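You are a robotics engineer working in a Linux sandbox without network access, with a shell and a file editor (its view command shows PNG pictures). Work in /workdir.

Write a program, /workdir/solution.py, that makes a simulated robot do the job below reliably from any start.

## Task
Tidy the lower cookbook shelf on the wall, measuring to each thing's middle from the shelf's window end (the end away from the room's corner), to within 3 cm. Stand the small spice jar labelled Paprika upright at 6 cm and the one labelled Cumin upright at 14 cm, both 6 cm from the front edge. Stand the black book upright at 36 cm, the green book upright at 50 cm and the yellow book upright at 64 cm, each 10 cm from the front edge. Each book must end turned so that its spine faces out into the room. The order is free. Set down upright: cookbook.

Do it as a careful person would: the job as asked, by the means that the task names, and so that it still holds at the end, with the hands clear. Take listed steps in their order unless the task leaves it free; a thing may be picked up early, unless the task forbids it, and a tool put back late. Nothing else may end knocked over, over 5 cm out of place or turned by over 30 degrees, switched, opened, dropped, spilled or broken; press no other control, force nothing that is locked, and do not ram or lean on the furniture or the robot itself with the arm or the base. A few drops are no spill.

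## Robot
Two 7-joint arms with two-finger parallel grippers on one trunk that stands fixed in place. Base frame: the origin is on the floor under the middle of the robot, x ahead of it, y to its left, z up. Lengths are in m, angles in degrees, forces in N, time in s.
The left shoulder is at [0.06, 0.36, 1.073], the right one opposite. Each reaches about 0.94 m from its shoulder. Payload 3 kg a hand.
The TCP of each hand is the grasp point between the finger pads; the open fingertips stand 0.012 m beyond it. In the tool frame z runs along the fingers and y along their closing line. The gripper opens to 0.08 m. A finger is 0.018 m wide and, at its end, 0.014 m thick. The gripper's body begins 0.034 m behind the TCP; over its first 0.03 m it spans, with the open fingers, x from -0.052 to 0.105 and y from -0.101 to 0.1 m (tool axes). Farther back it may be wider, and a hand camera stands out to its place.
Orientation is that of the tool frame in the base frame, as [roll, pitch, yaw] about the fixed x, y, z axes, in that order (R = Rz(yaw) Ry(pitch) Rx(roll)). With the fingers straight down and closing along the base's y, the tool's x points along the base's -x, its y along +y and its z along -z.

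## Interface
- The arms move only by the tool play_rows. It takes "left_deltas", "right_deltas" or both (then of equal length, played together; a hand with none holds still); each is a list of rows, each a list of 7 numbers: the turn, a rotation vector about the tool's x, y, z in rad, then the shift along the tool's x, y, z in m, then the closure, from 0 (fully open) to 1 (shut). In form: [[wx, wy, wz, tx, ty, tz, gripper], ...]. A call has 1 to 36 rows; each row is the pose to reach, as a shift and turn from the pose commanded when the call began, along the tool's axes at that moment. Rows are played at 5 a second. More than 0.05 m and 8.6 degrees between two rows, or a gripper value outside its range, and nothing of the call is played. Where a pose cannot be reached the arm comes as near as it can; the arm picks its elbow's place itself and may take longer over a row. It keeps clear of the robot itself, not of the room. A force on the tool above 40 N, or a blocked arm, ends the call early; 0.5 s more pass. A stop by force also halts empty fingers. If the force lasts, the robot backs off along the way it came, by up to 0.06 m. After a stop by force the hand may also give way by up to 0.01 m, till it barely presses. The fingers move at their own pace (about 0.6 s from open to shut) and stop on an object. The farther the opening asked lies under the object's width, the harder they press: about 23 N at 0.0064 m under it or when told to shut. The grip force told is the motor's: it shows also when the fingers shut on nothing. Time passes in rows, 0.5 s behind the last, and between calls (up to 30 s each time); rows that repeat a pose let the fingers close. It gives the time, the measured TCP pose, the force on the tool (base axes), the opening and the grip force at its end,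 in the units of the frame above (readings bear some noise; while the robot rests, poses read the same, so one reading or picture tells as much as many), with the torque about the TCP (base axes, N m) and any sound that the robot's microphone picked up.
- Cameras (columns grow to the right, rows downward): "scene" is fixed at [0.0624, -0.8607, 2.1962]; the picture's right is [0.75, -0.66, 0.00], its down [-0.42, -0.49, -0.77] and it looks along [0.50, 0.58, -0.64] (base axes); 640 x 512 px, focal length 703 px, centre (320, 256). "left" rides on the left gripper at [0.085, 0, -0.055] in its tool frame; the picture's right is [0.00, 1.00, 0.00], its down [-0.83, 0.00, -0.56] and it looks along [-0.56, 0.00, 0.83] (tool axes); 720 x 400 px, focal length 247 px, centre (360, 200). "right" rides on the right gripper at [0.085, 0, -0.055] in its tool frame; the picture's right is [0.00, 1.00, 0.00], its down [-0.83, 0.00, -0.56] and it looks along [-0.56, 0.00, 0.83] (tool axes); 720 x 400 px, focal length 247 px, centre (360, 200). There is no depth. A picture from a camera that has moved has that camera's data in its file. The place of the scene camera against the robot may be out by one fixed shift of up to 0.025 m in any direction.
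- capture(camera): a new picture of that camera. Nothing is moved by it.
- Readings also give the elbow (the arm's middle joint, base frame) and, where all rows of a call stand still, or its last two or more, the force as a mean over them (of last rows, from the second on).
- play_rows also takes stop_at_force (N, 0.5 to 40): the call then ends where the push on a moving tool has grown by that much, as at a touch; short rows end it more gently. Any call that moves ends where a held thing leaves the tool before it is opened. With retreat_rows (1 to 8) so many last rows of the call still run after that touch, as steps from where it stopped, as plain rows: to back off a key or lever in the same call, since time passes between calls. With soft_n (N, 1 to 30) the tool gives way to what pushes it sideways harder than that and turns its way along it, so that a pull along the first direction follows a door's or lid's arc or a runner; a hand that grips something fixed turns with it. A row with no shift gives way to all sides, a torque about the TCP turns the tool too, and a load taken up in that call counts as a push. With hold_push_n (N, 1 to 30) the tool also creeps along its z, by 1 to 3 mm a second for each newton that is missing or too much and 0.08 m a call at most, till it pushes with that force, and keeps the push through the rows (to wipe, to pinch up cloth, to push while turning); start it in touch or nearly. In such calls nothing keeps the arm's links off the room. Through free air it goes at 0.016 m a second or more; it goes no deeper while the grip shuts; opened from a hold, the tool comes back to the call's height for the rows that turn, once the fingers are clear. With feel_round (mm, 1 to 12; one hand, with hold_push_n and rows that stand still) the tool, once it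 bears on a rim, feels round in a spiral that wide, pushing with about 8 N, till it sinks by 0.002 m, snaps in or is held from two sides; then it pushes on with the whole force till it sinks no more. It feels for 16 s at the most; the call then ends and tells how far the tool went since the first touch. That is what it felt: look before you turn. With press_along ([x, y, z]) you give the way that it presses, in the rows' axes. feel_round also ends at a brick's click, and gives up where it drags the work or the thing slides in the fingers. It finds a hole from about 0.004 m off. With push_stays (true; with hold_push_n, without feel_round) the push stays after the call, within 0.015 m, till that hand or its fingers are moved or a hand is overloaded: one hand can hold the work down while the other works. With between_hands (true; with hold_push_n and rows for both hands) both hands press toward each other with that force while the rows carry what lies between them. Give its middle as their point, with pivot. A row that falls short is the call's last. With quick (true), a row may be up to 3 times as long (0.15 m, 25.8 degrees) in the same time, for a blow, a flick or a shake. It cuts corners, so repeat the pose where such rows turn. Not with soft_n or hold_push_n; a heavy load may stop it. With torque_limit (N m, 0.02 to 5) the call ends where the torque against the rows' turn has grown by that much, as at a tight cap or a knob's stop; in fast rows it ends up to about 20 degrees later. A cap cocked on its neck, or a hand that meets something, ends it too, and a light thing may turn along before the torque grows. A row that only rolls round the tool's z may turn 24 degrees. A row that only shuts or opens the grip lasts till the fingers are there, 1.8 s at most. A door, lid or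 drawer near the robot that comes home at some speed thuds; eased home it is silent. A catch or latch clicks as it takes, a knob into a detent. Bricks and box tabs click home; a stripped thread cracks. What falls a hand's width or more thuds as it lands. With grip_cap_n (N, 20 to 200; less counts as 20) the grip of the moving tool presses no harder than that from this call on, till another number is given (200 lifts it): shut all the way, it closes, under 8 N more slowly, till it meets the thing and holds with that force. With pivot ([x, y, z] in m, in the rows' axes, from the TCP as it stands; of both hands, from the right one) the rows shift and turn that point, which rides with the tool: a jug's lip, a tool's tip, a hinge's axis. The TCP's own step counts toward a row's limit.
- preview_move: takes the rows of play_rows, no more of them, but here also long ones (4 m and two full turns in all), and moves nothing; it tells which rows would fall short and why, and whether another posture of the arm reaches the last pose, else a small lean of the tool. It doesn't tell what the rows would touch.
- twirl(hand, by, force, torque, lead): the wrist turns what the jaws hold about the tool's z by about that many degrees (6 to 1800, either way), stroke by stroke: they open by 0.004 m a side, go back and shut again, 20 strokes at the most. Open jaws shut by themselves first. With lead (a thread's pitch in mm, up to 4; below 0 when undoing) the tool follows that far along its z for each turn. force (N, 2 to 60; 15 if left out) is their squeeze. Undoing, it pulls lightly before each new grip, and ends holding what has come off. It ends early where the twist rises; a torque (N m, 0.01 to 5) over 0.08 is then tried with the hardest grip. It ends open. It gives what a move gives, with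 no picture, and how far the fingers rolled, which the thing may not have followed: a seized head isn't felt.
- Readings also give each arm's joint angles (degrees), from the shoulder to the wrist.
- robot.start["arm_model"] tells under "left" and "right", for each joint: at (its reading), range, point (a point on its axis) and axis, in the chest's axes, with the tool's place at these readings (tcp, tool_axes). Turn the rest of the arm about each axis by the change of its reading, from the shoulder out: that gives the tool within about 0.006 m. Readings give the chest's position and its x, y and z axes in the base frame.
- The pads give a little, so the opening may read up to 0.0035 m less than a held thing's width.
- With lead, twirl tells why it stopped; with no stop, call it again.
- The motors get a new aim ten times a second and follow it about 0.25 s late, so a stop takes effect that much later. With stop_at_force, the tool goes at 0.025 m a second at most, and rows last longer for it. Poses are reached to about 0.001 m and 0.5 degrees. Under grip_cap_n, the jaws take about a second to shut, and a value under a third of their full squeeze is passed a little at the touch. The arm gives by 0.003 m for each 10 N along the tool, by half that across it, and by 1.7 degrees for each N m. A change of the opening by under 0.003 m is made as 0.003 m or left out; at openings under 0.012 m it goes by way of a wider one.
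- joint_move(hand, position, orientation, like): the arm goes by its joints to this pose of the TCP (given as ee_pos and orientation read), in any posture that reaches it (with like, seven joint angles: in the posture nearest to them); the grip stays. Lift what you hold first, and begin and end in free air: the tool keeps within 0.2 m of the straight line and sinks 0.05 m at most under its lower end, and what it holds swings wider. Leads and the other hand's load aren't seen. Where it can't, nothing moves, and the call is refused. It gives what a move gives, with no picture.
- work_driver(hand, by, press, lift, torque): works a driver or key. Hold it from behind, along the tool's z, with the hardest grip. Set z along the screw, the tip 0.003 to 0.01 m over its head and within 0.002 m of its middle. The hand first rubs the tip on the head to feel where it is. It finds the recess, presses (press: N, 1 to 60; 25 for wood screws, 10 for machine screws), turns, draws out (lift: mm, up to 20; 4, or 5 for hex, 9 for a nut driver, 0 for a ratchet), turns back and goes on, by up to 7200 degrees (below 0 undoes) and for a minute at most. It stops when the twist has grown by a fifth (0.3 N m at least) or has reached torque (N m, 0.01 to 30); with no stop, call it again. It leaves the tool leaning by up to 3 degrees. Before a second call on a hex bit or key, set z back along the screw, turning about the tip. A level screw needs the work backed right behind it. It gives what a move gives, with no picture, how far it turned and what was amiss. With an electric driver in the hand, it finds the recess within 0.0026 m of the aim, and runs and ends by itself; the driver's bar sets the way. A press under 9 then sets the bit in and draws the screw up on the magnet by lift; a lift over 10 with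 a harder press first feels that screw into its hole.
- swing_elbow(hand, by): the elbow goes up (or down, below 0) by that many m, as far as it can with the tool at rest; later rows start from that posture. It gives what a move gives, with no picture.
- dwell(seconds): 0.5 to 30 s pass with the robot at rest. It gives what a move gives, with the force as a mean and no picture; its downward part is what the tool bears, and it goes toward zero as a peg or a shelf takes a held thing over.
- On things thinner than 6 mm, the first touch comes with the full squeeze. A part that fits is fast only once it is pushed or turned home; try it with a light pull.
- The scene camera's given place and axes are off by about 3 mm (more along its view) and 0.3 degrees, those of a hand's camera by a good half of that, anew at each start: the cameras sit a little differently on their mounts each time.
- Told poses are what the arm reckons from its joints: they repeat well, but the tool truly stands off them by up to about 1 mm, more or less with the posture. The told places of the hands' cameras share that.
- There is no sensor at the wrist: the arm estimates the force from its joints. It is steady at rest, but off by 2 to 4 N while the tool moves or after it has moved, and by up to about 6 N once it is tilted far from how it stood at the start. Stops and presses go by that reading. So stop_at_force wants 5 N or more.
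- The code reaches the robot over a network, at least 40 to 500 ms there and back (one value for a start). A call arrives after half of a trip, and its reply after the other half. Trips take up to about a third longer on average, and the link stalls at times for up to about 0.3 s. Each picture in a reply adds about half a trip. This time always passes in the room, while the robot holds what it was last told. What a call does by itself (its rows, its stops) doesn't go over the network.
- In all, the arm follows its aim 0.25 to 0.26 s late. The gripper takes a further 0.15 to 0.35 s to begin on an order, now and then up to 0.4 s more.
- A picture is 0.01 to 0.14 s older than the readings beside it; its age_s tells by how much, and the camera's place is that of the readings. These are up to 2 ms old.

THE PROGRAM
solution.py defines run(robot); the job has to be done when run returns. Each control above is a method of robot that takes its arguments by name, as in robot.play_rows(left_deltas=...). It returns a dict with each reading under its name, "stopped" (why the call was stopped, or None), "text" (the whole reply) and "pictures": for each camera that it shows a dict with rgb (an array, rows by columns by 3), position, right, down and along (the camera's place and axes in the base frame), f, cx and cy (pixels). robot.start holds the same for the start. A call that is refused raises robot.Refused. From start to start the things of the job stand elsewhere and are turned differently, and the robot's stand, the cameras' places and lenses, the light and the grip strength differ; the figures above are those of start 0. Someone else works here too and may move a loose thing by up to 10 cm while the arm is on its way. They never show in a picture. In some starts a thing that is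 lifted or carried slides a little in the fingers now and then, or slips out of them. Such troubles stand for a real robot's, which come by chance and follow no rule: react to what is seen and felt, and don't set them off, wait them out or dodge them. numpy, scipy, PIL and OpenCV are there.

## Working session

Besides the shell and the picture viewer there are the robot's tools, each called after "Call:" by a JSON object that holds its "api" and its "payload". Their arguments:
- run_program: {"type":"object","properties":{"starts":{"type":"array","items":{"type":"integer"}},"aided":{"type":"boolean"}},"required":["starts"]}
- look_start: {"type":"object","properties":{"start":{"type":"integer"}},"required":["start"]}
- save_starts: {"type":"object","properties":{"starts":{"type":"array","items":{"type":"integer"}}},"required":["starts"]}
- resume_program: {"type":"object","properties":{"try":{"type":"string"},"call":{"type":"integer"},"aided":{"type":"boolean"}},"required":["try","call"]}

Start 0 reads:
t: 0.0
left_ee_pos: [0.3744, 0.1706, 1.4263]
left_orientation: [180.0, 0.0, -179.8]
left_contact_force: [0.0, 0.0, 0.0]
left_torque: [0.0, 0.0, 0.0]
left_grip_width: 0.08
left_grip_force: 0.0
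left_joint angles: [16.7, -21.2, 9.4, 86.1, 3.8, 114.9, 27.2]
left_elbow: [0.0188, 0.358, 1.3971]
right_ee_pos: [0.311, -0.1266, 1.4656]
right_orientation: [179.9, 0.1, 180.0]
right_contact_force: [0.0, 0.0, 0.0]
right_torque: [0.0, 0.0, 0.0]
right_grip_width: 0.08
right_grip_force: 0.0
right_joint angles: [30.7, -19.6, 7.7, 77.2, 3.0, 122.1, 39.6]
right_elbow: [0.0289, -0.365, 1.398]
chest position: [-0.0001, 0.0002, 1.073]
chest axes: [[1.0, 0.0, 0.0], [0.0, 1.0, 0.0], [0.0, 0.0, 1.0]]
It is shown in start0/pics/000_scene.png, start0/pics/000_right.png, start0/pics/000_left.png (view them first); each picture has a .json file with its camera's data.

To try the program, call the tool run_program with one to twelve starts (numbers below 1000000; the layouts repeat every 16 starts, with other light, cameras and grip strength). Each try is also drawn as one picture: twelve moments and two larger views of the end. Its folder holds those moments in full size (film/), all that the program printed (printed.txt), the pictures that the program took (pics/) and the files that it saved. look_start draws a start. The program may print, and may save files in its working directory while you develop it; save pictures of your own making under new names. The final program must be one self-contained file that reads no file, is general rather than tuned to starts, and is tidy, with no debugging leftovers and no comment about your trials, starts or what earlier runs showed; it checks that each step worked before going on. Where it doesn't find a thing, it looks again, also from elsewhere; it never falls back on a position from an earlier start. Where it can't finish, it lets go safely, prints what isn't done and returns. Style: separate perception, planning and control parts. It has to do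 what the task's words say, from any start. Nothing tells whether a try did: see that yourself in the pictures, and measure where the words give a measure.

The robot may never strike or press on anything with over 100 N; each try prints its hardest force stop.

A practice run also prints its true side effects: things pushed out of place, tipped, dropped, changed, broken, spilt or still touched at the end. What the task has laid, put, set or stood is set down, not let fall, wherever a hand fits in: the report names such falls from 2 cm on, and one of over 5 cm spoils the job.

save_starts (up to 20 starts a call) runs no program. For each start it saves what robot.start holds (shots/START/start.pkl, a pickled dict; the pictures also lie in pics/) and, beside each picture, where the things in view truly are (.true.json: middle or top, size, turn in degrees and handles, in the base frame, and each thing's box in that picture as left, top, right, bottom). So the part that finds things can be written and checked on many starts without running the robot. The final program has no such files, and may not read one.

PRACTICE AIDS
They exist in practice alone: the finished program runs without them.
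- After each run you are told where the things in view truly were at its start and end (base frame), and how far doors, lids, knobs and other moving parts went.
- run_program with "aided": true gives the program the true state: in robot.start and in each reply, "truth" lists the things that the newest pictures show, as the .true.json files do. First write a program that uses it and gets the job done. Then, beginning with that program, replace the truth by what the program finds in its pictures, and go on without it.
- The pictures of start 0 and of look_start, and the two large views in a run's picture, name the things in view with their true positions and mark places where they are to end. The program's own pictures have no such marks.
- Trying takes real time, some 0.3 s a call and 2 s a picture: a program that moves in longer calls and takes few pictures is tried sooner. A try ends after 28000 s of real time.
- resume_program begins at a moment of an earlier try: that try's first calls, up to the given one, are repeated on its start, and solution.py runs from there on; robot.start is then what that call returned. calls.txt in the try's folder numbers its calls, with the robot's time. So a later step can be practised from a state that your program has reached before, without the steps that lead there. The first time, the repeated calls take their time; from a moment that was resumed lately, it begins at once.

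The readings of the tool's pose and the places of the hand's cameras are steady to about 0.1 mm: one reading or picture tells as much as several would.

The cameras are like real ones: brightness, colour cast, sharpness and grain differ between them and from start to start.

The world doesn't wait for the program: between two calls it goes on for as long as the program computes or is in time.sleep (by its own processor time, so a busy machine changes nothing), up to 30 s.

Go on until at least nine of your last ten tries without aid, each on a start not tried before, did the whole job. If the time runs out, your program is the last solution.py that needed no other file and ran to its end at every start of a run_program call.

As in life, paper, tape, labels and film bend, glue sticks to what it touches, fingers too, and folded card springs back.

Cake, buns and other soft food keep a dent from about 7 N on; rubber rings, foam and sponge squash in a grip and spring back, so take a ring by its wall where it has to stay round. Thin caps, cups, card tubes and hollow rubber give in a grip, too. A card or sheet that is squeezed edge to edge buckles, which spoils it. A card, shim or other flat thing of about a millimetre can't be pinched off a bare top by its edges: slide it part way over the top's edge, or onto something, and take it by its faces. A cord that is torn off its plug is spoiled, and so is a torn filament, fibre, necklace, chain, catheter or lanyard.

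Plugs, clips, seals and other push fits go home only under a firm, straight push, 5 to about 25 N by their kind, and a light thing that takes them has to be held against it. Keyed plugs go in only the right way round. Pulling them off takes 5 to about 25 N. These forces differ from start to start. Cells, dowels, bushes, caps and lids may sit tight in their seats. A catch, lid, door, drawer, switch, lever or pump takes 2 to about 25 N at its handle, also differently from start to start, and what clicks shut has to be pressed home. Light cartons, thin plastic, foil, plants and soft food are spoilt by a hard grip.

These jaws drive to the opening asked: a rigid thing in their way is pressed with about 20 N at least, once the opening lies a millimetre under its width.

```bash
cd /workdir; ls -laR . | head -50; cat start0/pics/*.json; nproc; free -g; python3 -V; pip list 2>/dev/null
```

```text
.:
total 16
drwxr-xr-x  4 agent agent 4096 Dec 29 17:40 .
drwxr-xr-x 22 root  root  4096 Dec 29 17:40 ..
drwxr-xr-x  2 agent agent 4096 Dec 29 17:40 pics
drwxr-xr-x  3 agent agent 4096 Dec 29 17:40 start0

./pics:
total 8
drwxr-xr-x 2 agent agent 4096 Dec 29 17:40 .
drwxr-xr-x 4 agent agent 4096 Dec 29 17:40 ..

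./start0:
total 12
drwxr-xr-x 3 agent agent 4096 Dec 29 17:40 .
drwxr-xr-x 4 agent agent 4096 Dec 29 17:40 ..
drwxr-xr-x 2 agent agent 4096 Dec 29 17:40 pics

./start0/pics:
total 1284
drwxr-xr-x 2 agent agent   4096 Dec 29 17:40 .
drwxr-xr-x 3 agent agent   4096 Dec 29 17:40 ..
-rw-r--r-- 1 agent agent    193 Jan  1  1970 000_left.json
-rw-r--r-- 1 agent agent 374533 Jan  1  1970 000_left.png
-rw-r--r-- 1 agent agent    197 Jan  1  1970 000_right.json
-rw-r--r-- 1 agent agent 364626 Jan  1  1970 000_right.png
-rw-r--r-- 1 agent agent    198 Jan  1  1970 000_scene.json
-rw-r--r-- 1 agent agent 545515 Jan  1  1970 000_scene.png
{"position": [0.2889, 0.1703, 1.481], "right": [-0.0038, 1.0, 0.0002], "down": [0.8273, 0.003, 0.5617], "along": [0.5617, 0.0022, -0.8273], "f": 246.7, "cx": 360.0, "cy": 200.0, "age_s": 0.109}{"position": [0.2255, -0.1266, 1.5203], "right": [-0.0008, 1.0, 0.0014], "down": [0.8259, -0.0001, 0.5638], "along": [0.5638, 0.0017, -0.8259], "f": 246.7, "cx": 360.0, "cy": 200.0, "age_s": 0.125}{"position": [0.0624, -0.8607, 2.1962], "right": [0.7548, -0.6559, 0.0], "down": [-0.4218, -0.4854, -0.7658], "along": [0.5023, 0.578, -0.6431], "f": 703.4, "cx": 320.0, "cy": 256.0, "age_s": 0.108}2
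               total        used        free      shared  buff/cache   available
Mem:               3           0           3           0           0           3
Swap:              0           0           0
Python 3.13.15
```

View /workdir/start0/pics/000_scene.png

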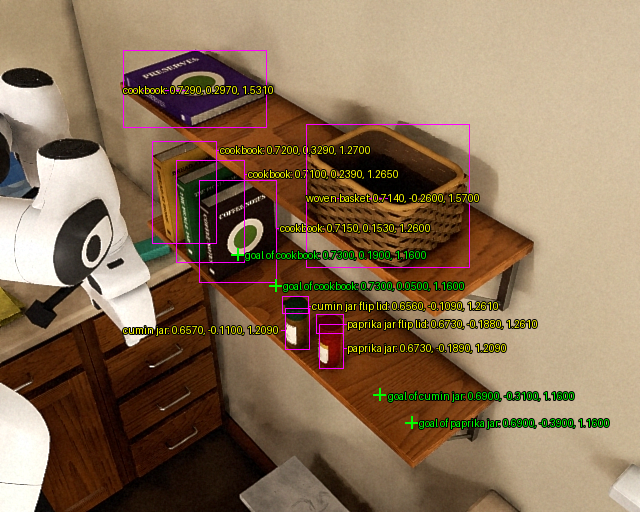

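View /workdir/start0/pics/000_right.png

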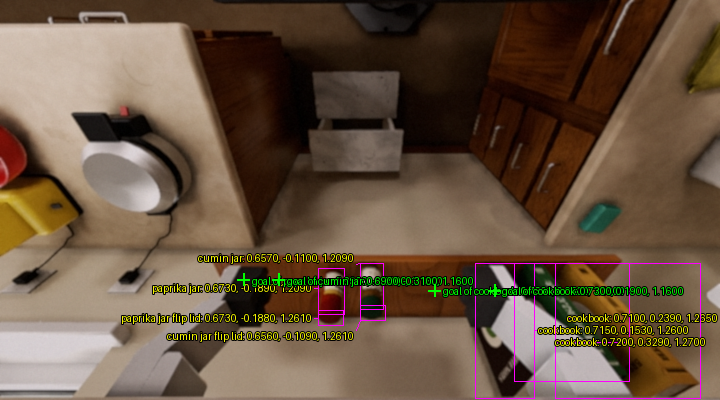

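View /workdir/start0/pics/000_left.png

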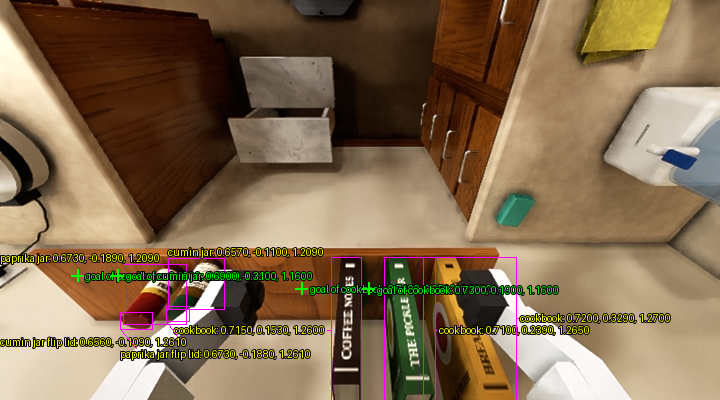

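Call:
{"api": "save_starts", "payload": {"starts": [0,1,2,3,4,5,6,7,8,9,10,11,12,13,14,15]}}

```text
shots/0: start.pkl, pics/000_scene.true.json, pics/000_right.true.json, pics/000_left.true.json
shots/1: start.pkl, pics/000_scene.true.json, pics/000_right.true.json, pics/000_left.true.json
shots/2: start.pkl, pics/000_scene.true.json, pics/000_right.true.json, pics/000_left.true.json
shots/3: start.pkl, pics/000_scene.true.json, pics/000_right.true.json, pics/000_left.true.json
shots/4: start.pkl, pics/000_scene.true.json, pics/000_right.true.json, pics/000_left.true.json
shots/5: start.pkl, pics/000_scene.true.json, pics/000_right.true.json, pics/000_left.true.json
shots/6: start.pkl, pics/000_scene.true.json, pics/000_right.true.json, pics/000_left.true.json
shots/7: start.pkl, pics/000_scene.true.json, pics/000_right.true.json, pics/000_left.true.json
shots/8: start.pkl, pics/000_scene.true.json, pics/000_right.true.json, pics/000_left.true.json
shots/9: start.pkl, pics/000_scene.true.json, pics/000_right.true.json, pics/000_left.true.json
shots/10: start.pkl, pics/000_scene.true.json, pics/000_right.true.json, pics/000_left.true.json
shots/11: start.pkl, pics/000_scene.true.json, pics/000_right.true.json, pics/000_left.true.json
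shots/12: start.pkl, pics/000_scene.true.json, pics/000_right.true.json, pics/000_left.true.json
shots/13: start.pkl, pics/000_scene.true.json, pics/000_right.true.json, pics/000_left.true.json
shots/14: start.pkl, pics/000_scene.true.json, pics/000_right.true.json, pics/000_left.true.json
shots/15: start.pkl, pics/000_scene.true.json, pics/000_right.true.json, pics/000_left.true.json
```

```bash
cd /workdir; ls -R shots/0; cat shots/0/pics/000_scene.true.json; echo; python3 -c "
import pickle, numpy as np
s=pickle.load(open('shots/0/start.pkl','rb'))
for k,v in s.items():
    if k=='pictures':
        for c,p in v.items(): print(c,{a:(b if a!='rgb' else b.shape) for a,b in p.items()})
    else: print(k,v)
"; python3 -c "
import cv2,scipy,numpy,PIL;print(cv2.__version__,scipy.__version__,numpy.__version__,PIL.__version__)"; python3 -c "import matplotlib"; python3 -c "import torch"; python3 -c "import sklearn"; which gcc g++ cc
```

```text
shots/0:
pics
start.pkl

shots/0/pics:
000_left.json
000_left.png
000_left.true.json
000_right.json
000_right.png
000_right.true.json
000_scene.json
000_scene.png
000_scene.true.json
{"time_s": 0.0, "things": [{"name": "paprika jar", "centre": [0.673, -0.189, 1.209], "size": [0.044, 0.044, 0.098], "yaw": -150.0, "tilt": 0, "foot_top_z": [1.16, 1.258], "box": [319, 324, 343, 368]}, {"name": "lower cookbook shelf", "top": [0.74, -0.01, 1.16], "size": [0.86, 0.21], "yaw": 90.0}, {"name": "cumin jar", "centre": [0.657, -0.11, 1.209], "size": [0.044, 0.044, 0.098], "yaw": -140.0, "tilt": 0, "foot_top_z": [1.16, 1.258], "box": [285, 308, 309, 349]}, {"name": "cookbook", "centre": [0.715, 0.153, 1.26], "size": [0.036, 0.16, 0.2], "yaw": -90.0, "tilt": 0, "foot_top_z": [1.16, 1.36], "box": [199, 180, 276, 282]}, {"name": "cookbook", "centre":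 [0.71, 0.239, 1.265], "size": [0.034, 0.15, 0.21], "yaw": -90.0, "tilt": 0, "foot_top_z": [1.16, 1.37], "box": [176, 160, 244, 262]}, {"name": "cookbook", "centre": [0.72, 0.329, 1.27], "size": [0.036, 0.17, 0.22], "yaw": -90.0, "tilt": 0, "foot_top_z": [1.16, 1.38], "box": [152, 141, 216, 243]}, {"name": "cookbook", "centre": [0.729, 0.297, 1.531], "size": [0.24, 0.18, 0.022], "yaw": -88.0, "tilt": 0, "foot_top_z": [1.52, 1.542], "box": [123, 50, 266, 127]}, {"name": "cumin jar flip lid", "centre": [0.656, -0.109, 1.261], "handles": [[0.641, -0.092, 1.261]], "moves": "turns", "axis": [0.76, 0.65, 0.0], "pivot": [0.671, -0.127, 1.26], "now": -0.0, "shut_open": [0.0, 125.0], "box": [282, 296, 308, 313]}, {"name": "paprika jar flip lid", "centre": [0.673, -0.188, 1.261], "handles": [[0.661, -0.168, 1.261]], "moves": "turns", "axis": [0.86, 0.51, 0.0], "pivot": [0.684, -0.208, 1.26], "now": -0.0, "shut_open": [0.0, 125.0], "box": [316, 314, 343, 333]}, {"name": "woven basket", "centre": [0.714, -0.26, 1.57], "size": [0.196, 0.146, 0.1], "yaw": -90.0, "tilt": 0, "foot_top_z": [1.52, 1.62], "box": [306, 124, 469, 267]}]}
stopped None
text t: 0.0
left_ee_pos: [0.3744, 0.1706, 1.4263]
left_orientation: [180.0, 0.0, -179.8]
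left_contact_force: [0.0, 0.0, 0.0]
left_torque: [0.0, 0.0, 0.0]
left_grip_width: 0.08
left_grip_force: 0.0
left_joint angles: [16.7, -21.2, 9.4, 86.1, 3.8, 114.9, 27.2]
left_elbow: [0.0188, 0.358, 1.3971]
right_ee_pos: [0.311, -0.1266, 1.4656]
right_orientation: [179.9, 0.1, 180.0]
right_contact_force: [0.0, 0.0, 0.0]
right_torque: [0.0, 0.0, 0.0]
right_grip_width: 0.08
right_grip_force: 0.0
right_joint angles: [30.7, -19.6, 7.7, 77.2, 3.0, 122.1, 39.6]
right_elbow: [0.0289, -0.365, 1.398]
chest position: [-0.0001, 0.0002, 1.073]
chest axes: [[1.0, 0.0, 0.0], [0.0, 1.0, 0.0], [0.0, 0.0, 1.0]]
t 0.0
left_ee_pos [0.3744, 0.1706, 1.4263]
left_orientation [180.0, 0.0, -179.8]
left_contact_force [0.0, 0.0, 0.0]
left_torque [0.0, 0.0, 0.0]
left_grip_width 0.08
left_grip_force 0.0
left_joint angles [16.7, -21.2, 9.4, 86.1, 3.8, 114.9, 27.2]
left_elbow [0.0188, 0.358, 1.3971]
right_ee_pos [0.311, -0.1266, 1.4656]
right_orientation [179.9, 0.1, 180.0]
right_contact_force [0.0, 0.0, 0.0]
right_torque [0.0, 0.0, 0.0]
right_grip_width 0.08
right_grip_force 0.0
right_joint angles [30.7, -19.6, 7.7, 77.2, 3.0, 122.1, 39.6]
right_elbow [0.0289, -0.365, 1.398]
chest position [-0.0001, 0.0002, 1.073]
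chest axes [[1.0, 0.0, 0.0], [0.0, 1.0, 0.0], [0.0, 0.0, 1.0]]
scene {'position': array([ 0.0624, -0.8607,  2.1962]), 'right': array([ 0.7548, -0.6559,  0.    ]), 'down': array([-0.4218, -0.4854, -0.7658]), 'along': array([ 0.5023,  0.578 , -0.6431]), 'f': 703.4, 'cx': 320.0, 'cy': 256.0, 'age_s': 0.108, 'rgb': (512, 640, 3)}
right {'position': array([ 0.2255, -0.1266,  1.5203]), 'right': array([-8.0e-04,  1.0e+00,  1.4e-03]), 'down': array([ 8.259e-01, -1.000e-04,  5.638e-01]), 'along': array([ 0.5638,  0.0017, -0.8259]), 'f': 246.7, 'cx': 360.0, 'cy': 200.0, 'age_s': 0.125, 'rgb': (400, 720, 3)}
left {'position': array([0.2889, 0.1703, 1.481 ]), 'right': array([-3.8e-03,  1.0e+00,  2.0e-04]), 'down': array([0.8273, 0.003 , 0.5617]), 'along': array([ 0.5617,  0.0022, -0.8273]), 'f': 246.7, 'cx': 360.0, 'cy': 200.0, 'age_s': 0.109, 'rgb': (400, 720, 3)}
arm_model {'left': {'at': [16.74, -21.24, 9.37, 86.07, 3.77, 114.9, 27.23], 'range': [[-164.0, 164.0], [-99.0, 99.0], [-164.0, 164.0], [6.0, 174.0], [-164.0, 164.0], [-33.0, 179.0], [-209.0, 119.0]], 'point': [[0.06, 0.36, 0.0], [0.06, 0.36, 0.0], [-0.0496, 0.393, 0.2945], [0.0192, 0.3582, 0.324], [0.2962, 0.2107, 0.5602], [0.2962, 0.2107, 0.5602], [0.3744, 0.1707, 0.4532]], 'axis': [[0.0, 0.0, -1.0], [0.288, 0.9576, 0.0], [0.3469, -0.1043, -0.9321], [0.4295, 0.9011, 0.059], [-0.808, 0.4127, -0.4205], [0.4551, 0.8904, -0.0006], [0.0007, 0.0003, 1.0]], 'slides': [False, False, False, False, False, False, False], 'tcp': [0.3744, 0.1706, 0.3532], 'tool_axes': [[-1.0, -0.0027, 0.0007], [-0.0027, 1.0, -0.0003], [-0.0007, -0.0003, -1.0]]}, 'right': {'at': [30.71, -19.64, 7.7, 77.24, 3.03, 122.09, 39.58], 'range': [[-164.0, 164.0], [-99.0, 99.0], [-164.0, 164.0], [6.0, 174.0], [-164.0, 164.0], [-33.0, 179.0], [-209.0, 119.0]], 'point':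 [[0.06, -0.36, 0.0], [0.06, -0.36, 0.0], [-0.0313, -0.4143, 0.2976], [0.0292, -0.3654, 0.3251], [0.243, -0.1829, 0.5994], [0.243, -0.1829, 0.5994], [0.311, -0.1267, 0.4926]], 'axis': [[0.0, 0.0, 1.0], [-0.5108, 0.8597, 0.0], [-0.289, -0.1717, 0.9418], [-0.6147, 0.7875, -0.045], [0.652, 0.5394, 0.5329], [-0.6373, 0.7706, -0.0003], [0.0017, 0.001, -1.0]], 'slides': [False, False, False, False, False, False, False], 'tcp': [0.3111, -0.1266, 0.3926], 'tool_axes': [[-1.0, -0.0001, -0.0017], [-0.0001, 1.0, 0.001], [0.0017, 0.001, -1.0]]}}
4.12.0 1.16.1 2.3.5 12.3.0Traceback (most recent call last):
  File "<string>", line 1, in <module>
    import matplotlib
ModuleNotFoundError: No module named 'matplotlib'
Traceback (most recent call last):
  File "<string>", line 1, in <module>
    import torch
ModuleNotFoundError: No module named 'torch'
Traceback (most recent call last):
  File "<string>", line 1, in <module>
    import sklearn
ModuleNotFoundError: No module named 'sklearn'
which: no gcc in (/usr/local/sbin:/usr/local/bin:/usr/sbin:/usr/bin:/sbin:/bin)
which: no g++ in (/usr/local/sbin:/usr/local/bin:/usr/sbin:/usr/bin:/sbin:/bin)
which: no cc in (/usr/local/sbin:/usr/local/bin:/usr/sbin:/usr/bin:/sbin:/bin)
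```

```bash
cd /workdir; mkdir -p view; python3 -c "
import pickle, numpy as np, cv2
for name,rng in (('a',range(0,6)),('b',range(6,12)),('c',range(12,16))):
    ims=[]
    for i in rng:
        s=pickle.load(open(f'shots/{i}/start.pkl','rb'))
        im=s['pictures']['scene']['rgb'][:,:,::-1].copy()
        cv2.putText(im,str(i),(10,30),0,1,(0,255,0),2)
        ims.append(im)
    while len(ims)<6: ims.append(np.zeros_like(ims[0]))
    cv2.imwrite(f'view/scenes_{name}.png',np.vstack([np.hstack(ims[:3]),np.hstack(ims[3:])]))
"
```

```text
(no output)
```

View /workdir/view/scenes_a.png

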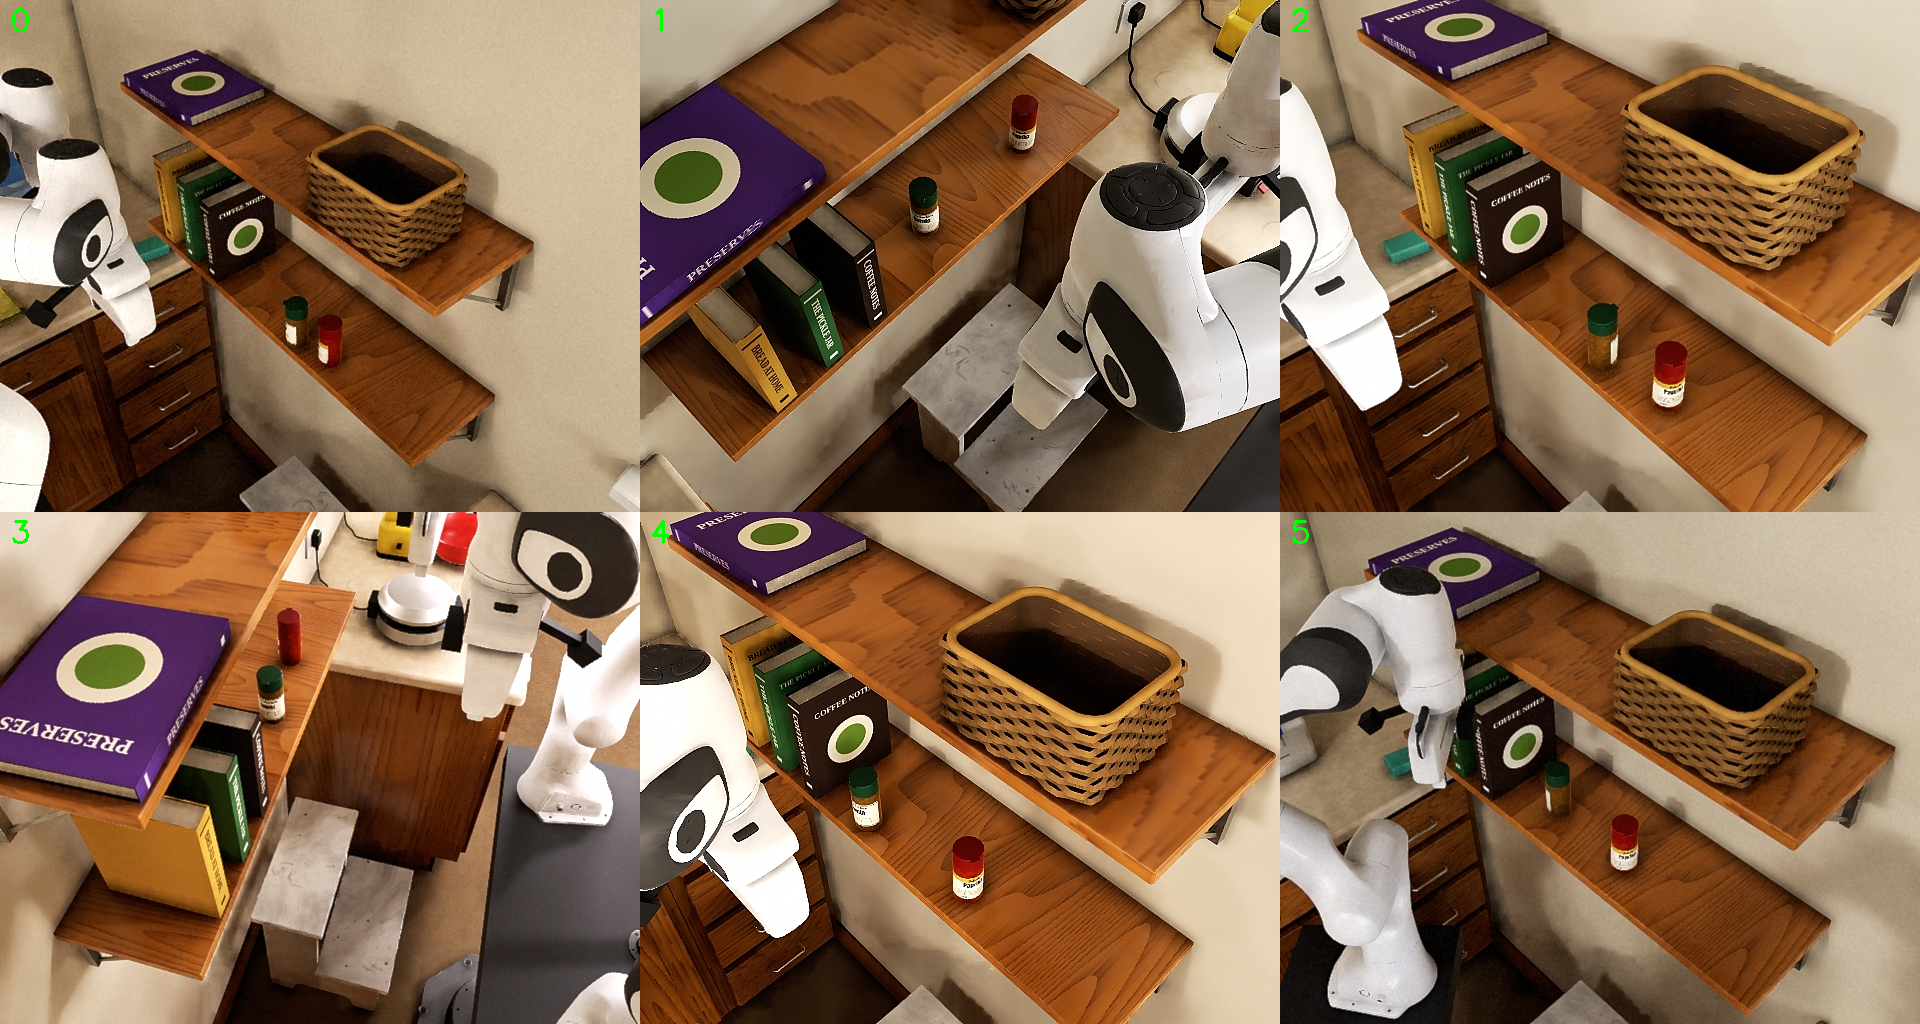

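View /workdir/view/scenes_b.png

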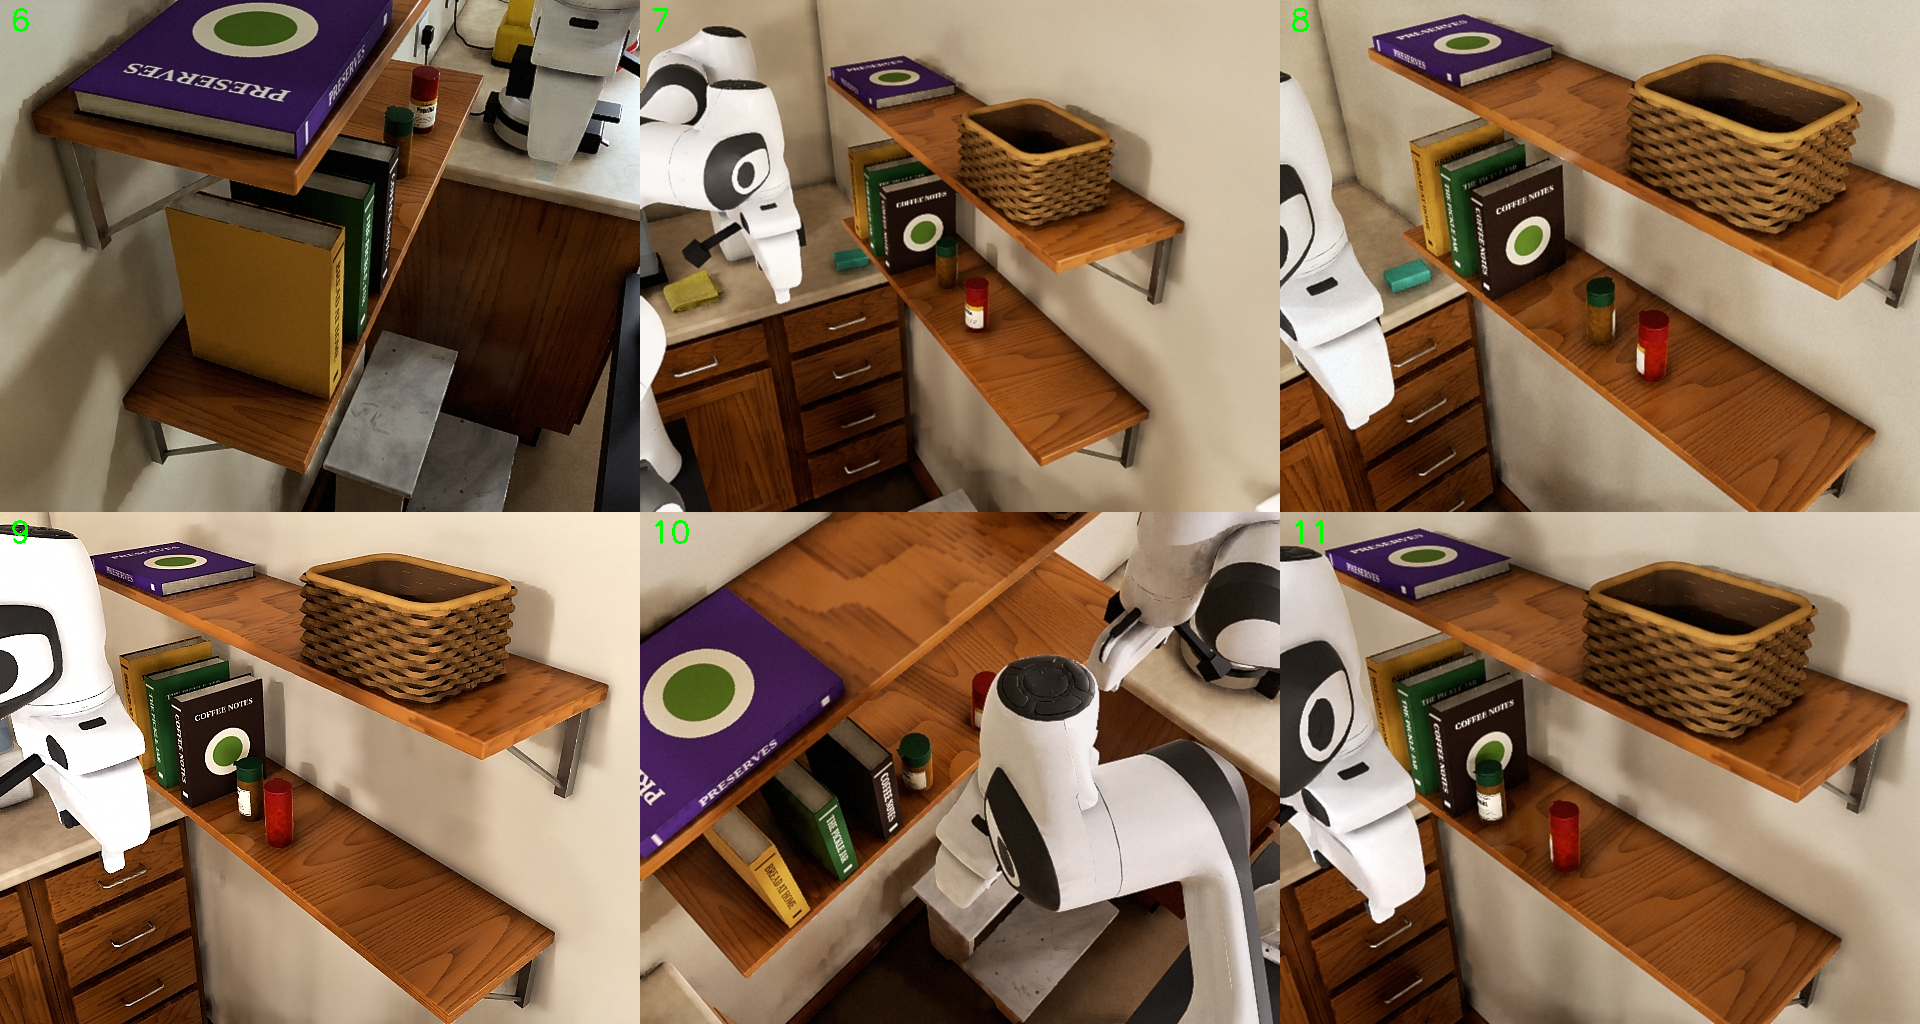

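View /workdir/view/scenes_c.png

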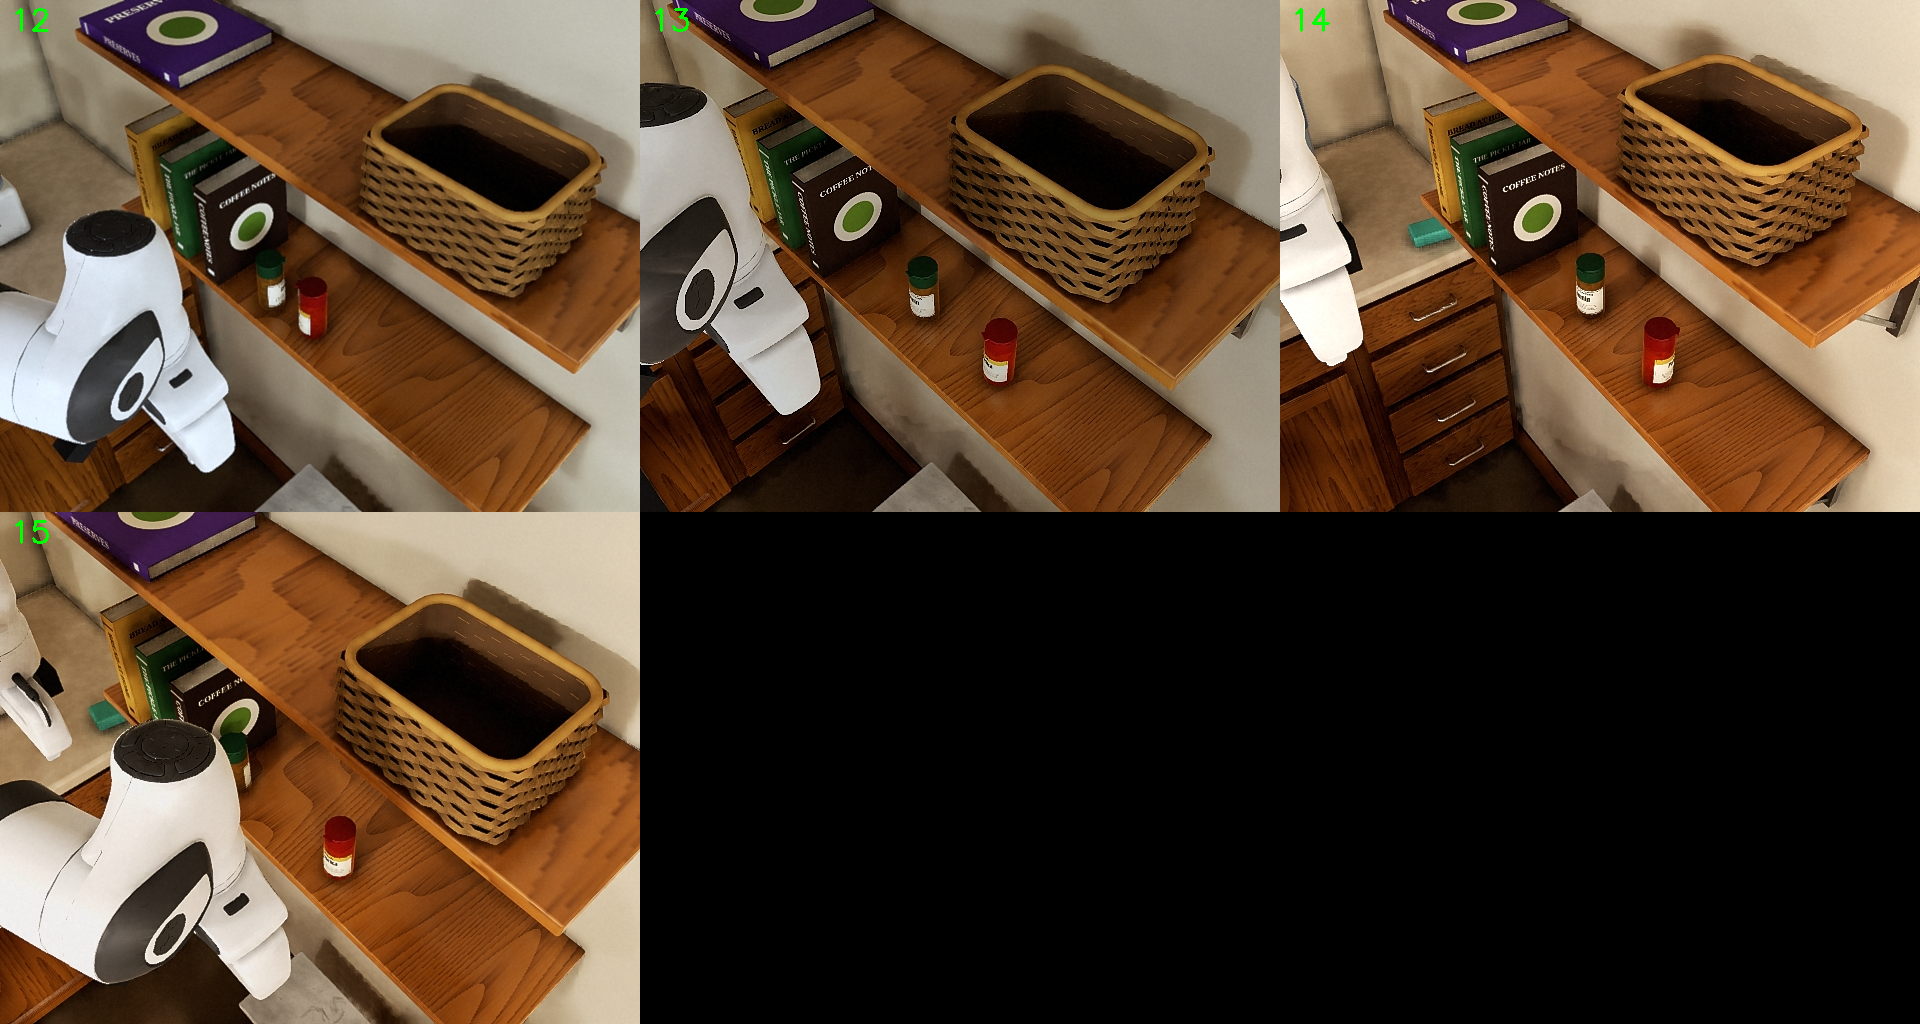

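```bash
cd /workdir; python3 -c "
import json,pickle
for i in range(16):
    s=pickle.load(open(f'shots/{i}/start.pkl','rb'))
    p=s['pictures']['scene']
    print('==',i,p['position'],p['along'],p['f'],s['pictures']['left']['f'],s['pictures']['right']['f'],s['left_ee_pos'],s['right_ee_pos'])
    seen={}
    for c in ('scene','left','right'):
        for t in json.load(open(f'shots/{i}/pics/000_{c}.true.json'))['things']:
            seen[(t['name'],tuple(t.get('centre',t.get('top'))))]=t
    for k,t in sorted(seen.items()):
        if 'lid' in k[0]: continue
        print('  ',k[0],k[1],t.get('size'),t.get('yaw'),t.get('tilt'))
"
```

```text
== 0 [ 0.0624 -0.8607  2.1962] [ 0.5023  0.578  -0.6431] 703.4 246.7 246.7 [0.3744, 0.1706, 1.4263] [0.311, -0.1266, 1.4656]
   cookbook (0.71, 0.239, 1.265) [0.034, 0.15, 0.21] -90.0 0
   cookbook (0.715, 0.153, 1.26) [0.036, 0.16, 0.2] -90.0 0
   cookbook (0.72, 0.329, 1.27) [0.036, 0.17, 0.22] -90.0 0
   cookbook (0.729, 0.297, 1.531) [0.24, 0.18, 0.022] -88.0 0
   cumin jar (0.657, -0.11, 1.209) [0.044, 0.044, 0.098] -140.0 0
   lower cookbook shelf (0.74, -0.01, 1.16) [0.86, 0.21] 90.0 None
   paprika jar (0.673, -0.189, 1.209) [0.044, 0.044, 0.098] -150.0 0
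   woven basket (0.714, -0.26, 1.57) [0.196, 0.146, 0.1] -90.0 0
== 1 [0.2692 0.467  2.118 ] [ 0.361  -0.3891 -0.8475] 703.4 246.7 246.7 [0.3722, 0.1724, 1.4497] [0.3949, -0.1134, 1.4124]
   cookbook (0.76, 0.289, 1.265) [0.034, 0.15, 0.21] -90.0 0
   cookbook (0.765, 0.203, 1.26) [0.036, 0.16, 0.2] -90.0 0
   cookbook (0.77, 0.379, 1.27) [0.036, 0.17, 0.22] -90.0 0
   cookbook (0.779, 0.347, 1.531) [0.24, 0.18, 0.022] -88.0 0
   cumin jar (0.757, 0.031, 1.209) [0.044, 0.044, 0.098] -146.0 0
   lower cookbook shelf (0.79, 0.04, 1.16) [0.86, 0.21] 90.0 None
   paprika jar (0.756, -0.207, 1.209) [0.044, 0.044, 0.098] -150.0 0
   woven basket (0.764, -0.21, 1.57) [0.196, 0.146, 0.1] -90.0 0
== 2 [ 0.2065 -0.6243  1.9856] [ 0.5046  0.5603 -0.6569] 703.4 246.7 246.7 [0.3127, 0.1231, 1.4561] [0.3042, -0.1424, 1.4714]
   cookbook (0.71, 0.239, 1.265) [0.034, 0.15, 0.21] -90.0 0
   cookbook (0.715, 0.153, 1.26) [0.036, 0.16, 0.2] -90.0 0
   cookbook (0.72, 0.329, 1.27) [0.036, 0.17, 0.22] -90.0 0
   cumin jar (0.667, -0.108, 1.209) [0.044, 0.044, 0.098] 86.0 0
   lower cookbook shelf (0.74, -0.01, 1.16) [0.86, 0.21] 90.0 None
   paprika jar (0.686, -0.224, 1.209) [0.044, 0.044, 0.098] -23.0 0
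   woven basket (0.714, -0.26, 1.57) [0.196, 0.146, 0.1] -90.0 0
== 3 [0.3515 0.6719 1.97  ] [ 0.1718 -0.611  -0.7728] 621.3 246.7 246.7 [0.3128, 0.1233, 1.4765] [0.4258, -0.233, 1.4097]
   cookbook (0.66, 0.239, 1.265) [0.034, 0.15, 0.21] -90.0 0
   cookbook (0.665, 0.153, 1.26) [0.036, 0.16, 0.2] -90.0 0
   cookbook (0.67, 0.329, 1.27) [0.036, 0.17, 0.22] -90.0 0
   cookbook (0.679, 0.297, 1.531) [0.24, 0.18, 0.022] -88.0 0
   cumin jar (0.638, -0.043, 1.209) [0.044, 0.044, 0.098] -180.0 0
   lower cookbook shelf (0.69, -0.01, 1.16) [0.86, 0.21] 90.0 None
   paprika jar (0.653, -0.198, 1.209) [0.044, 0.044, 0.098] 15.0 0
== 4 [ 0.2428 -0.5916  2.0257] [ 0.497   0.5111 -0.7012] 703.4 246.7 246.7 [0.3178, 0.1081, 1.4738] [0.3839, -0.1451, 1.4306]
   cookbook (0.71, 0.239, 1.265) [0.034, 0.15, 0.21] -90.0 0
   cookbook (0.715, 0.153, 1.26) [0.036, 0.16, 0.2] -90.0 0
   cookbook (0.72, 0.329, 1.27) [0.036, 0.17, 0.22] -90.0 0
   cumin jar (0.665, 0.038, 1.209) [0.044, 0.044, 0.098] -81.0 0
   lower cookbook shelf (0.74, -0.01, 1.16) [0.86, 0.21] 90.0 None
   paprika jar (0.682, -0.17, 1.209) [0.044, 0.044, 0.098] -21.0 0
   woven basket (0.714, -0.26, 1.57) [0.196, 0.146, 0.1] -90.0 0
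== 5 [ 0.4855 -0.452   2.0979] [-0.0046  0.7403 -0.6723] 703.4 246.7 246.7 [0.2538, 0.322, 1.405] [0.452, -0.3597, 1.4051]
   cookbook (0.206, 0.671, 1.27) [0.036, 0.17, 0.22] -45.0 0
   cookbook (0.235, 0.655, 1.531) [0.24, 0.18, 0.022] -43.0 0
   cookbook (0.262, 0.6, 1.265) [0.034, 0.15, 0.21] -45.0 0
   cookbook (0.327, 0.543, 1.26) [0.036, 0.16, 0.2] -45.0 0
   cumin jar (0.407, 0.45, 1.209) [0.044, 0.044, 0.098] -135.0 0
   lower cookbook shelf (0.46, 0.445, 1.16) [0.86, 0.21] 135.0 None
   paprika jar (0.521, 0.322, 1.209) [0.044, 0.044, 0.098] 16.0 0
   woven basket (0.618, 0.25, 1.57) [0.196, 0.146, 0.1] -45.0 0
== 6 [0.3775 0.786  1.8158] [ 0.2703 -0.6889 -0.6725] 703.4 246.7 246.7 [0.3762, 0.165, 1.4239] [0.3136, -0.1233, 1.4639]
   cookbook (0.61, 0.239, 1.265) [0.034, 0.15, 0.21] -90.0 0
   cookbook (0.615, 0.153, 1.26) [0.036, 0.16, 0.2] -90.0 0
   cookbook (0.62, 0.329, 1.27) [0.036, 0.17, 0.22] -90.0 0
   cookbook (0.629, 0.297, 1.531) [0.24, 0.18, 0.022] -88.0 0
   cumin jar (0.595, -0.089, 1.209) [0.044, 0.044, 0.098] 47.0 0
   lower cookbook shelf (0.64, -0.01, 1.16) [0.86, 0.21] 90.0 None
   paprika jar (0.593, -0.227, 1.209) [0.044, 0.044, 0.098] -148.0 0
== 7 [ 0.171  -0.9578  2.0065] [ 0.4044  0.7453 -0.53  ] 703.4 246.7 246.7 [0.3859, 0.2939, 1.417] [0.3249, -0.0858, 1.4428]
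   cookbook (0.71, 0.339, 1.265) [0.034, 0.15, 0.21] -90.0 0
   cookbook (0.715, 0.253, 1.26) [0.036, 0.16, 0.2] -90.0 0
   cookbook (0.72, 0.429, 1.27) [0.036, 0.17, 0.22] -90.0 0
   cookbook (0.729, 0.397, 1.531) [0.24, 0.18, 0.022] -88.0 0
   cumin jar (0.726, 0.148, 1.209) [0.044, 0.044, 0.098] 135.0 0
   lower cookbook shelf (0.74, 0.09, 1.16) [0.86, 0.21] 90.0 None
   paprika jar (0.708, -0.012, 1.209) [0.044, 0.044, 0.098] -95.0 0
   woven basket (0.714, -0.16, 1.57) [0.196, 0.146, 0.1] -90.0 0
== 8 [ 0.1823 -0.6267  1.9141] [ 0.5584  0.6019 -0.5709] 703.3 246.7 246.7 [0.3119, 0.1263, 1.4511] [0.3124, -0.1238, 1.4478]
   cookbook (0.76, 0.289, 1.265) [0.034, 0.15, 0.21] -90.0 0
   cookbook (0.765, 0.203, 1.26) [0.036, 0.16, 0.2] -90.0 0
   cookbook (0.77, 0.379, 1.27) [0.036, 0.17, 0.22] -90.0 0
   cumin jar (0.753, -0.006, 1.209) [0.044, 0.044, 0.098] 107.0 0
   lower cookbook shelf (0.79, 0.04, 1.16) [0.86, 0.21] 90.0 None
   paprika jar (0.755, -0.114, 1.209) [0.044, 0.044, 0.098] -174.0 0
== 9 [ 0.2415 -0.7891  1.8287] [ 0.5661  0.6661 -0.4856] 703.4 246.7 246.7 [0.2932, 0.1631, 1.4895] [0.4319, -0.2217, 1.4299]
   cookbook (0.81, 0.239, 1.265) [0.034, 0.15, 0.21] -90.0 0
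   cookbook (0.815, 0.153, 1.26) [0.036, 0.16, 0.2] -90.0 0
   cookbook (0.82, 0.329, 1.27) [0.036, 0.17, 0.22] -90.0 0
   cumin jar (0.802, 0.05, 1.209) [0.044, 0.044, 0.098] -135.0 0
   lower cookbook shelf (0.84, -0.01, 1.16) [0.86, 0.21] 90.0 None
   paprika jar (0.793, -0.039, 1.209) [0.044, 0.044, 0.098] 142.0 0
   woven basket (0.814, -0.26, 1.57) [0.196, 0.146, 0.1] -90.0 0
== 10 [0.2237 0.3995 2.1023] [ 0.3414 -0.3554 -0.8702] 703.4 246.7 246.7 [0.3863, 0.141, 1.4107] [0.4534, -0.1734, 1.3798]
   cookbook (0.66, 0.239, 1.265) [0.034, 0.15, 0.21] -90.0 0
   cookbook (0.665, 0.153, 1.26) [0.036, 0.16, 0.2] -90.0 0
   cookbook (0.67, 0.329, 1.27) [0.036, 0.17, 0.22] -90.0 0
   cookbook (0.679, 0.297, 1.531) [0.24, 0.18, 0.022] -88.0 0
   cumin jar (0.621, 0.068, 1.209) [0.044, 0.044, 0.098] 163.0 0
   lower cookbook shelf (0.69, -0.01, 1.16) [0.86, 0.21] 90.0 None
   paprika jar (0.622, -0.08, 1.209) [0.044, 0.044, 0.098] -87.0 0
   woven basket (0.664, -0.26, 1.57) [0.196, 0.146, 0.1] -90.0 0
== 11 [ 0.1472 -0.5808  1.8903] [ 0.5917  0.5841 -0.5556] 703.4 246.7 246.7 [0.2974, 0.1548, 1.4833] [0.3196, -0.1031, 1.4558]
   cookbook (0.71, 0.339, 1.265) [0.034, 0.15, 0.21] -90.0 0
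   cookbook (0.715, 0.253, 1.26) [0.036, 0.16, 0.2] -90.0 0
   cookbook (0.72, 0.429, 1.27) [0.036, 0.17, 0.22] -90.0 0
   cumin jar (0.68, 0.191, 1.209) [0.044, 0.044, 0.098] -91.0 0
   lower cookbook shelf (0.74, 0.09, 1.16) [0.86, 0.21] 90.0 None
   paprika jar (0.688, 0.025, 1.209) [0.044, 0.044, 0.098] 163.0 0
   woven basket (0.714, -0.16, 1.57) [0.196, 0.146, 0.1] -90.0 0
== 12 [ 0.2986 -0.5563  2.0537] [ 0.4899  0.5028 -0.7122] 694.1 246.7 246.7 [0.3818, 0.1515, 1.431] [0.4608, -0.1507, 1.3796]
   cookbook (0.81, 0.239, 1.265) [0.034, 0.15, 0.21] -90.0 0
   cookbook (0.815, 0.153, 1.26) [0.036, 0.16, 0.2] -90.0 0
   cookbook (0.82, 0.329, 1.27) [0.036, 0.17, 0.22] -90.0 0
   cumin jar (0.775, 0.045, 1.209) [0.044, 0.044, 0.098] 43.0 0
   lower cookbook shelf (0.84, -0.01, 1.16) [0.86, 0.21] 90.0 None
   paprika jar (0.783, -0.045, 1.209) [0.044, 0.044, 0.098] -153.0 0
   woven basket (0.814, -0.26, 1.57) [0.196, 0.146, 0.1] -90.0 0
== 13 [ 0.1835 -0.5638  2.0238] [ 0.4719  0.5007 -0.7257] 703.4 246.7 246.7 [0.3181, 0.1071, 1.4369] [0.2976, -0.1569, 1.4705]
   cookbook (0.61, 0.239, 1.265) [0.034, 0.15, 0.21] -90.0 0
   cookbook (0.615, 0.153, 1.26) [0.036, 0.16, 0.2] -90.0 0
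   cookbook (0.62, 0.329, 1.27) [0.036, 0.17, 0.22] -90.0 0
   cookbook (0.629, 0.297, 1.531) [0.24, 0.18, 0.022] -88.0 0
   cumin jar (0.609, -0.028, 1.209) [0.044, 0.044, 0.098] -98.0 0
   lower cookbook shelf (0.64, -0.01, 1.16) [0.86, 0.21] 90.0 None
   paprika jar (0.609, -0.186, 1.209) [0.044, 0.044, 0.098] -112.0 0
   woven basket (0.614, -0.26, 1.57) [0.196, 0.146, 0.1] -90.0 0
== 14 [ 0.2421 -0.6661  1.9676] [ 0.456  0.61  -0.648] 703.4 246.7 246.7 [0.2973, 0.1555, 1.469] [0.3069, -0.137, 1.4815]
   cookbook (0.71, 0.239, 1.265) [0.034, 0.15, 0.21] -90.0 0
   cookbook (0.715, 0.153, 1.26) [0.036, 0.16, 0.2] -90.0 0
   cookbook (0.72, 0.329, 1.27) [0.036, 0.17, 0.22] -90.0 0
   cumin jar (0.708, -0.022, 1.209) [0.044, 0.044, 0.098] -75.0 0
   lower cookbook shelf (0.74, -0.01, 1.16) [0.86, 0.21] 90.0 None
   paprika jar (0.703, -0.188, 1.209) [0.044, 0.044, 0.098] 41.0 0
   woven basket (0.714, -0.26, 1.57) [0.196, 0.146, 0.1] -90.0 0
== 15 [ 0.2985 -0.5045  2.0591] [ 0.4299  0.4716 -0.7699] 697.6 246.7 246.7 [0.4439, 0.1947, 1.38] [0.4394, -0.2051, 1.4024]
   cookbook (0.71, 0.239, 1.265) [0.034, 0.15, 0.21] -90.0 0
   cookbook (0.715, 0.153, 1.26) [0.036, 0.16, 0.2] -90.0 0
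   cookbook (0.72, 0.329, 1.27) [0.036, 0.17, 0.22] -90.0 0
   cookbook (0.729, 0.297, 1.531) [0.24, 0.18, 0.022] -88.0 0
   cumin jar (0.677, 0.092, 1.209) [0.044, 0.044, 0.098] 95.0 0
   lower cookbook shelf (0.74, -0.01, 1.16) [0.86, 0.21] 90.0 None
   paprika jar (0.69, -0.13, 1.209) [0.044, 0.044, 0.098] -90.0 0
   woven basket (0.714, -0.26, 1.57) [0.196, 0.146, 0.1] -90.0 0
```

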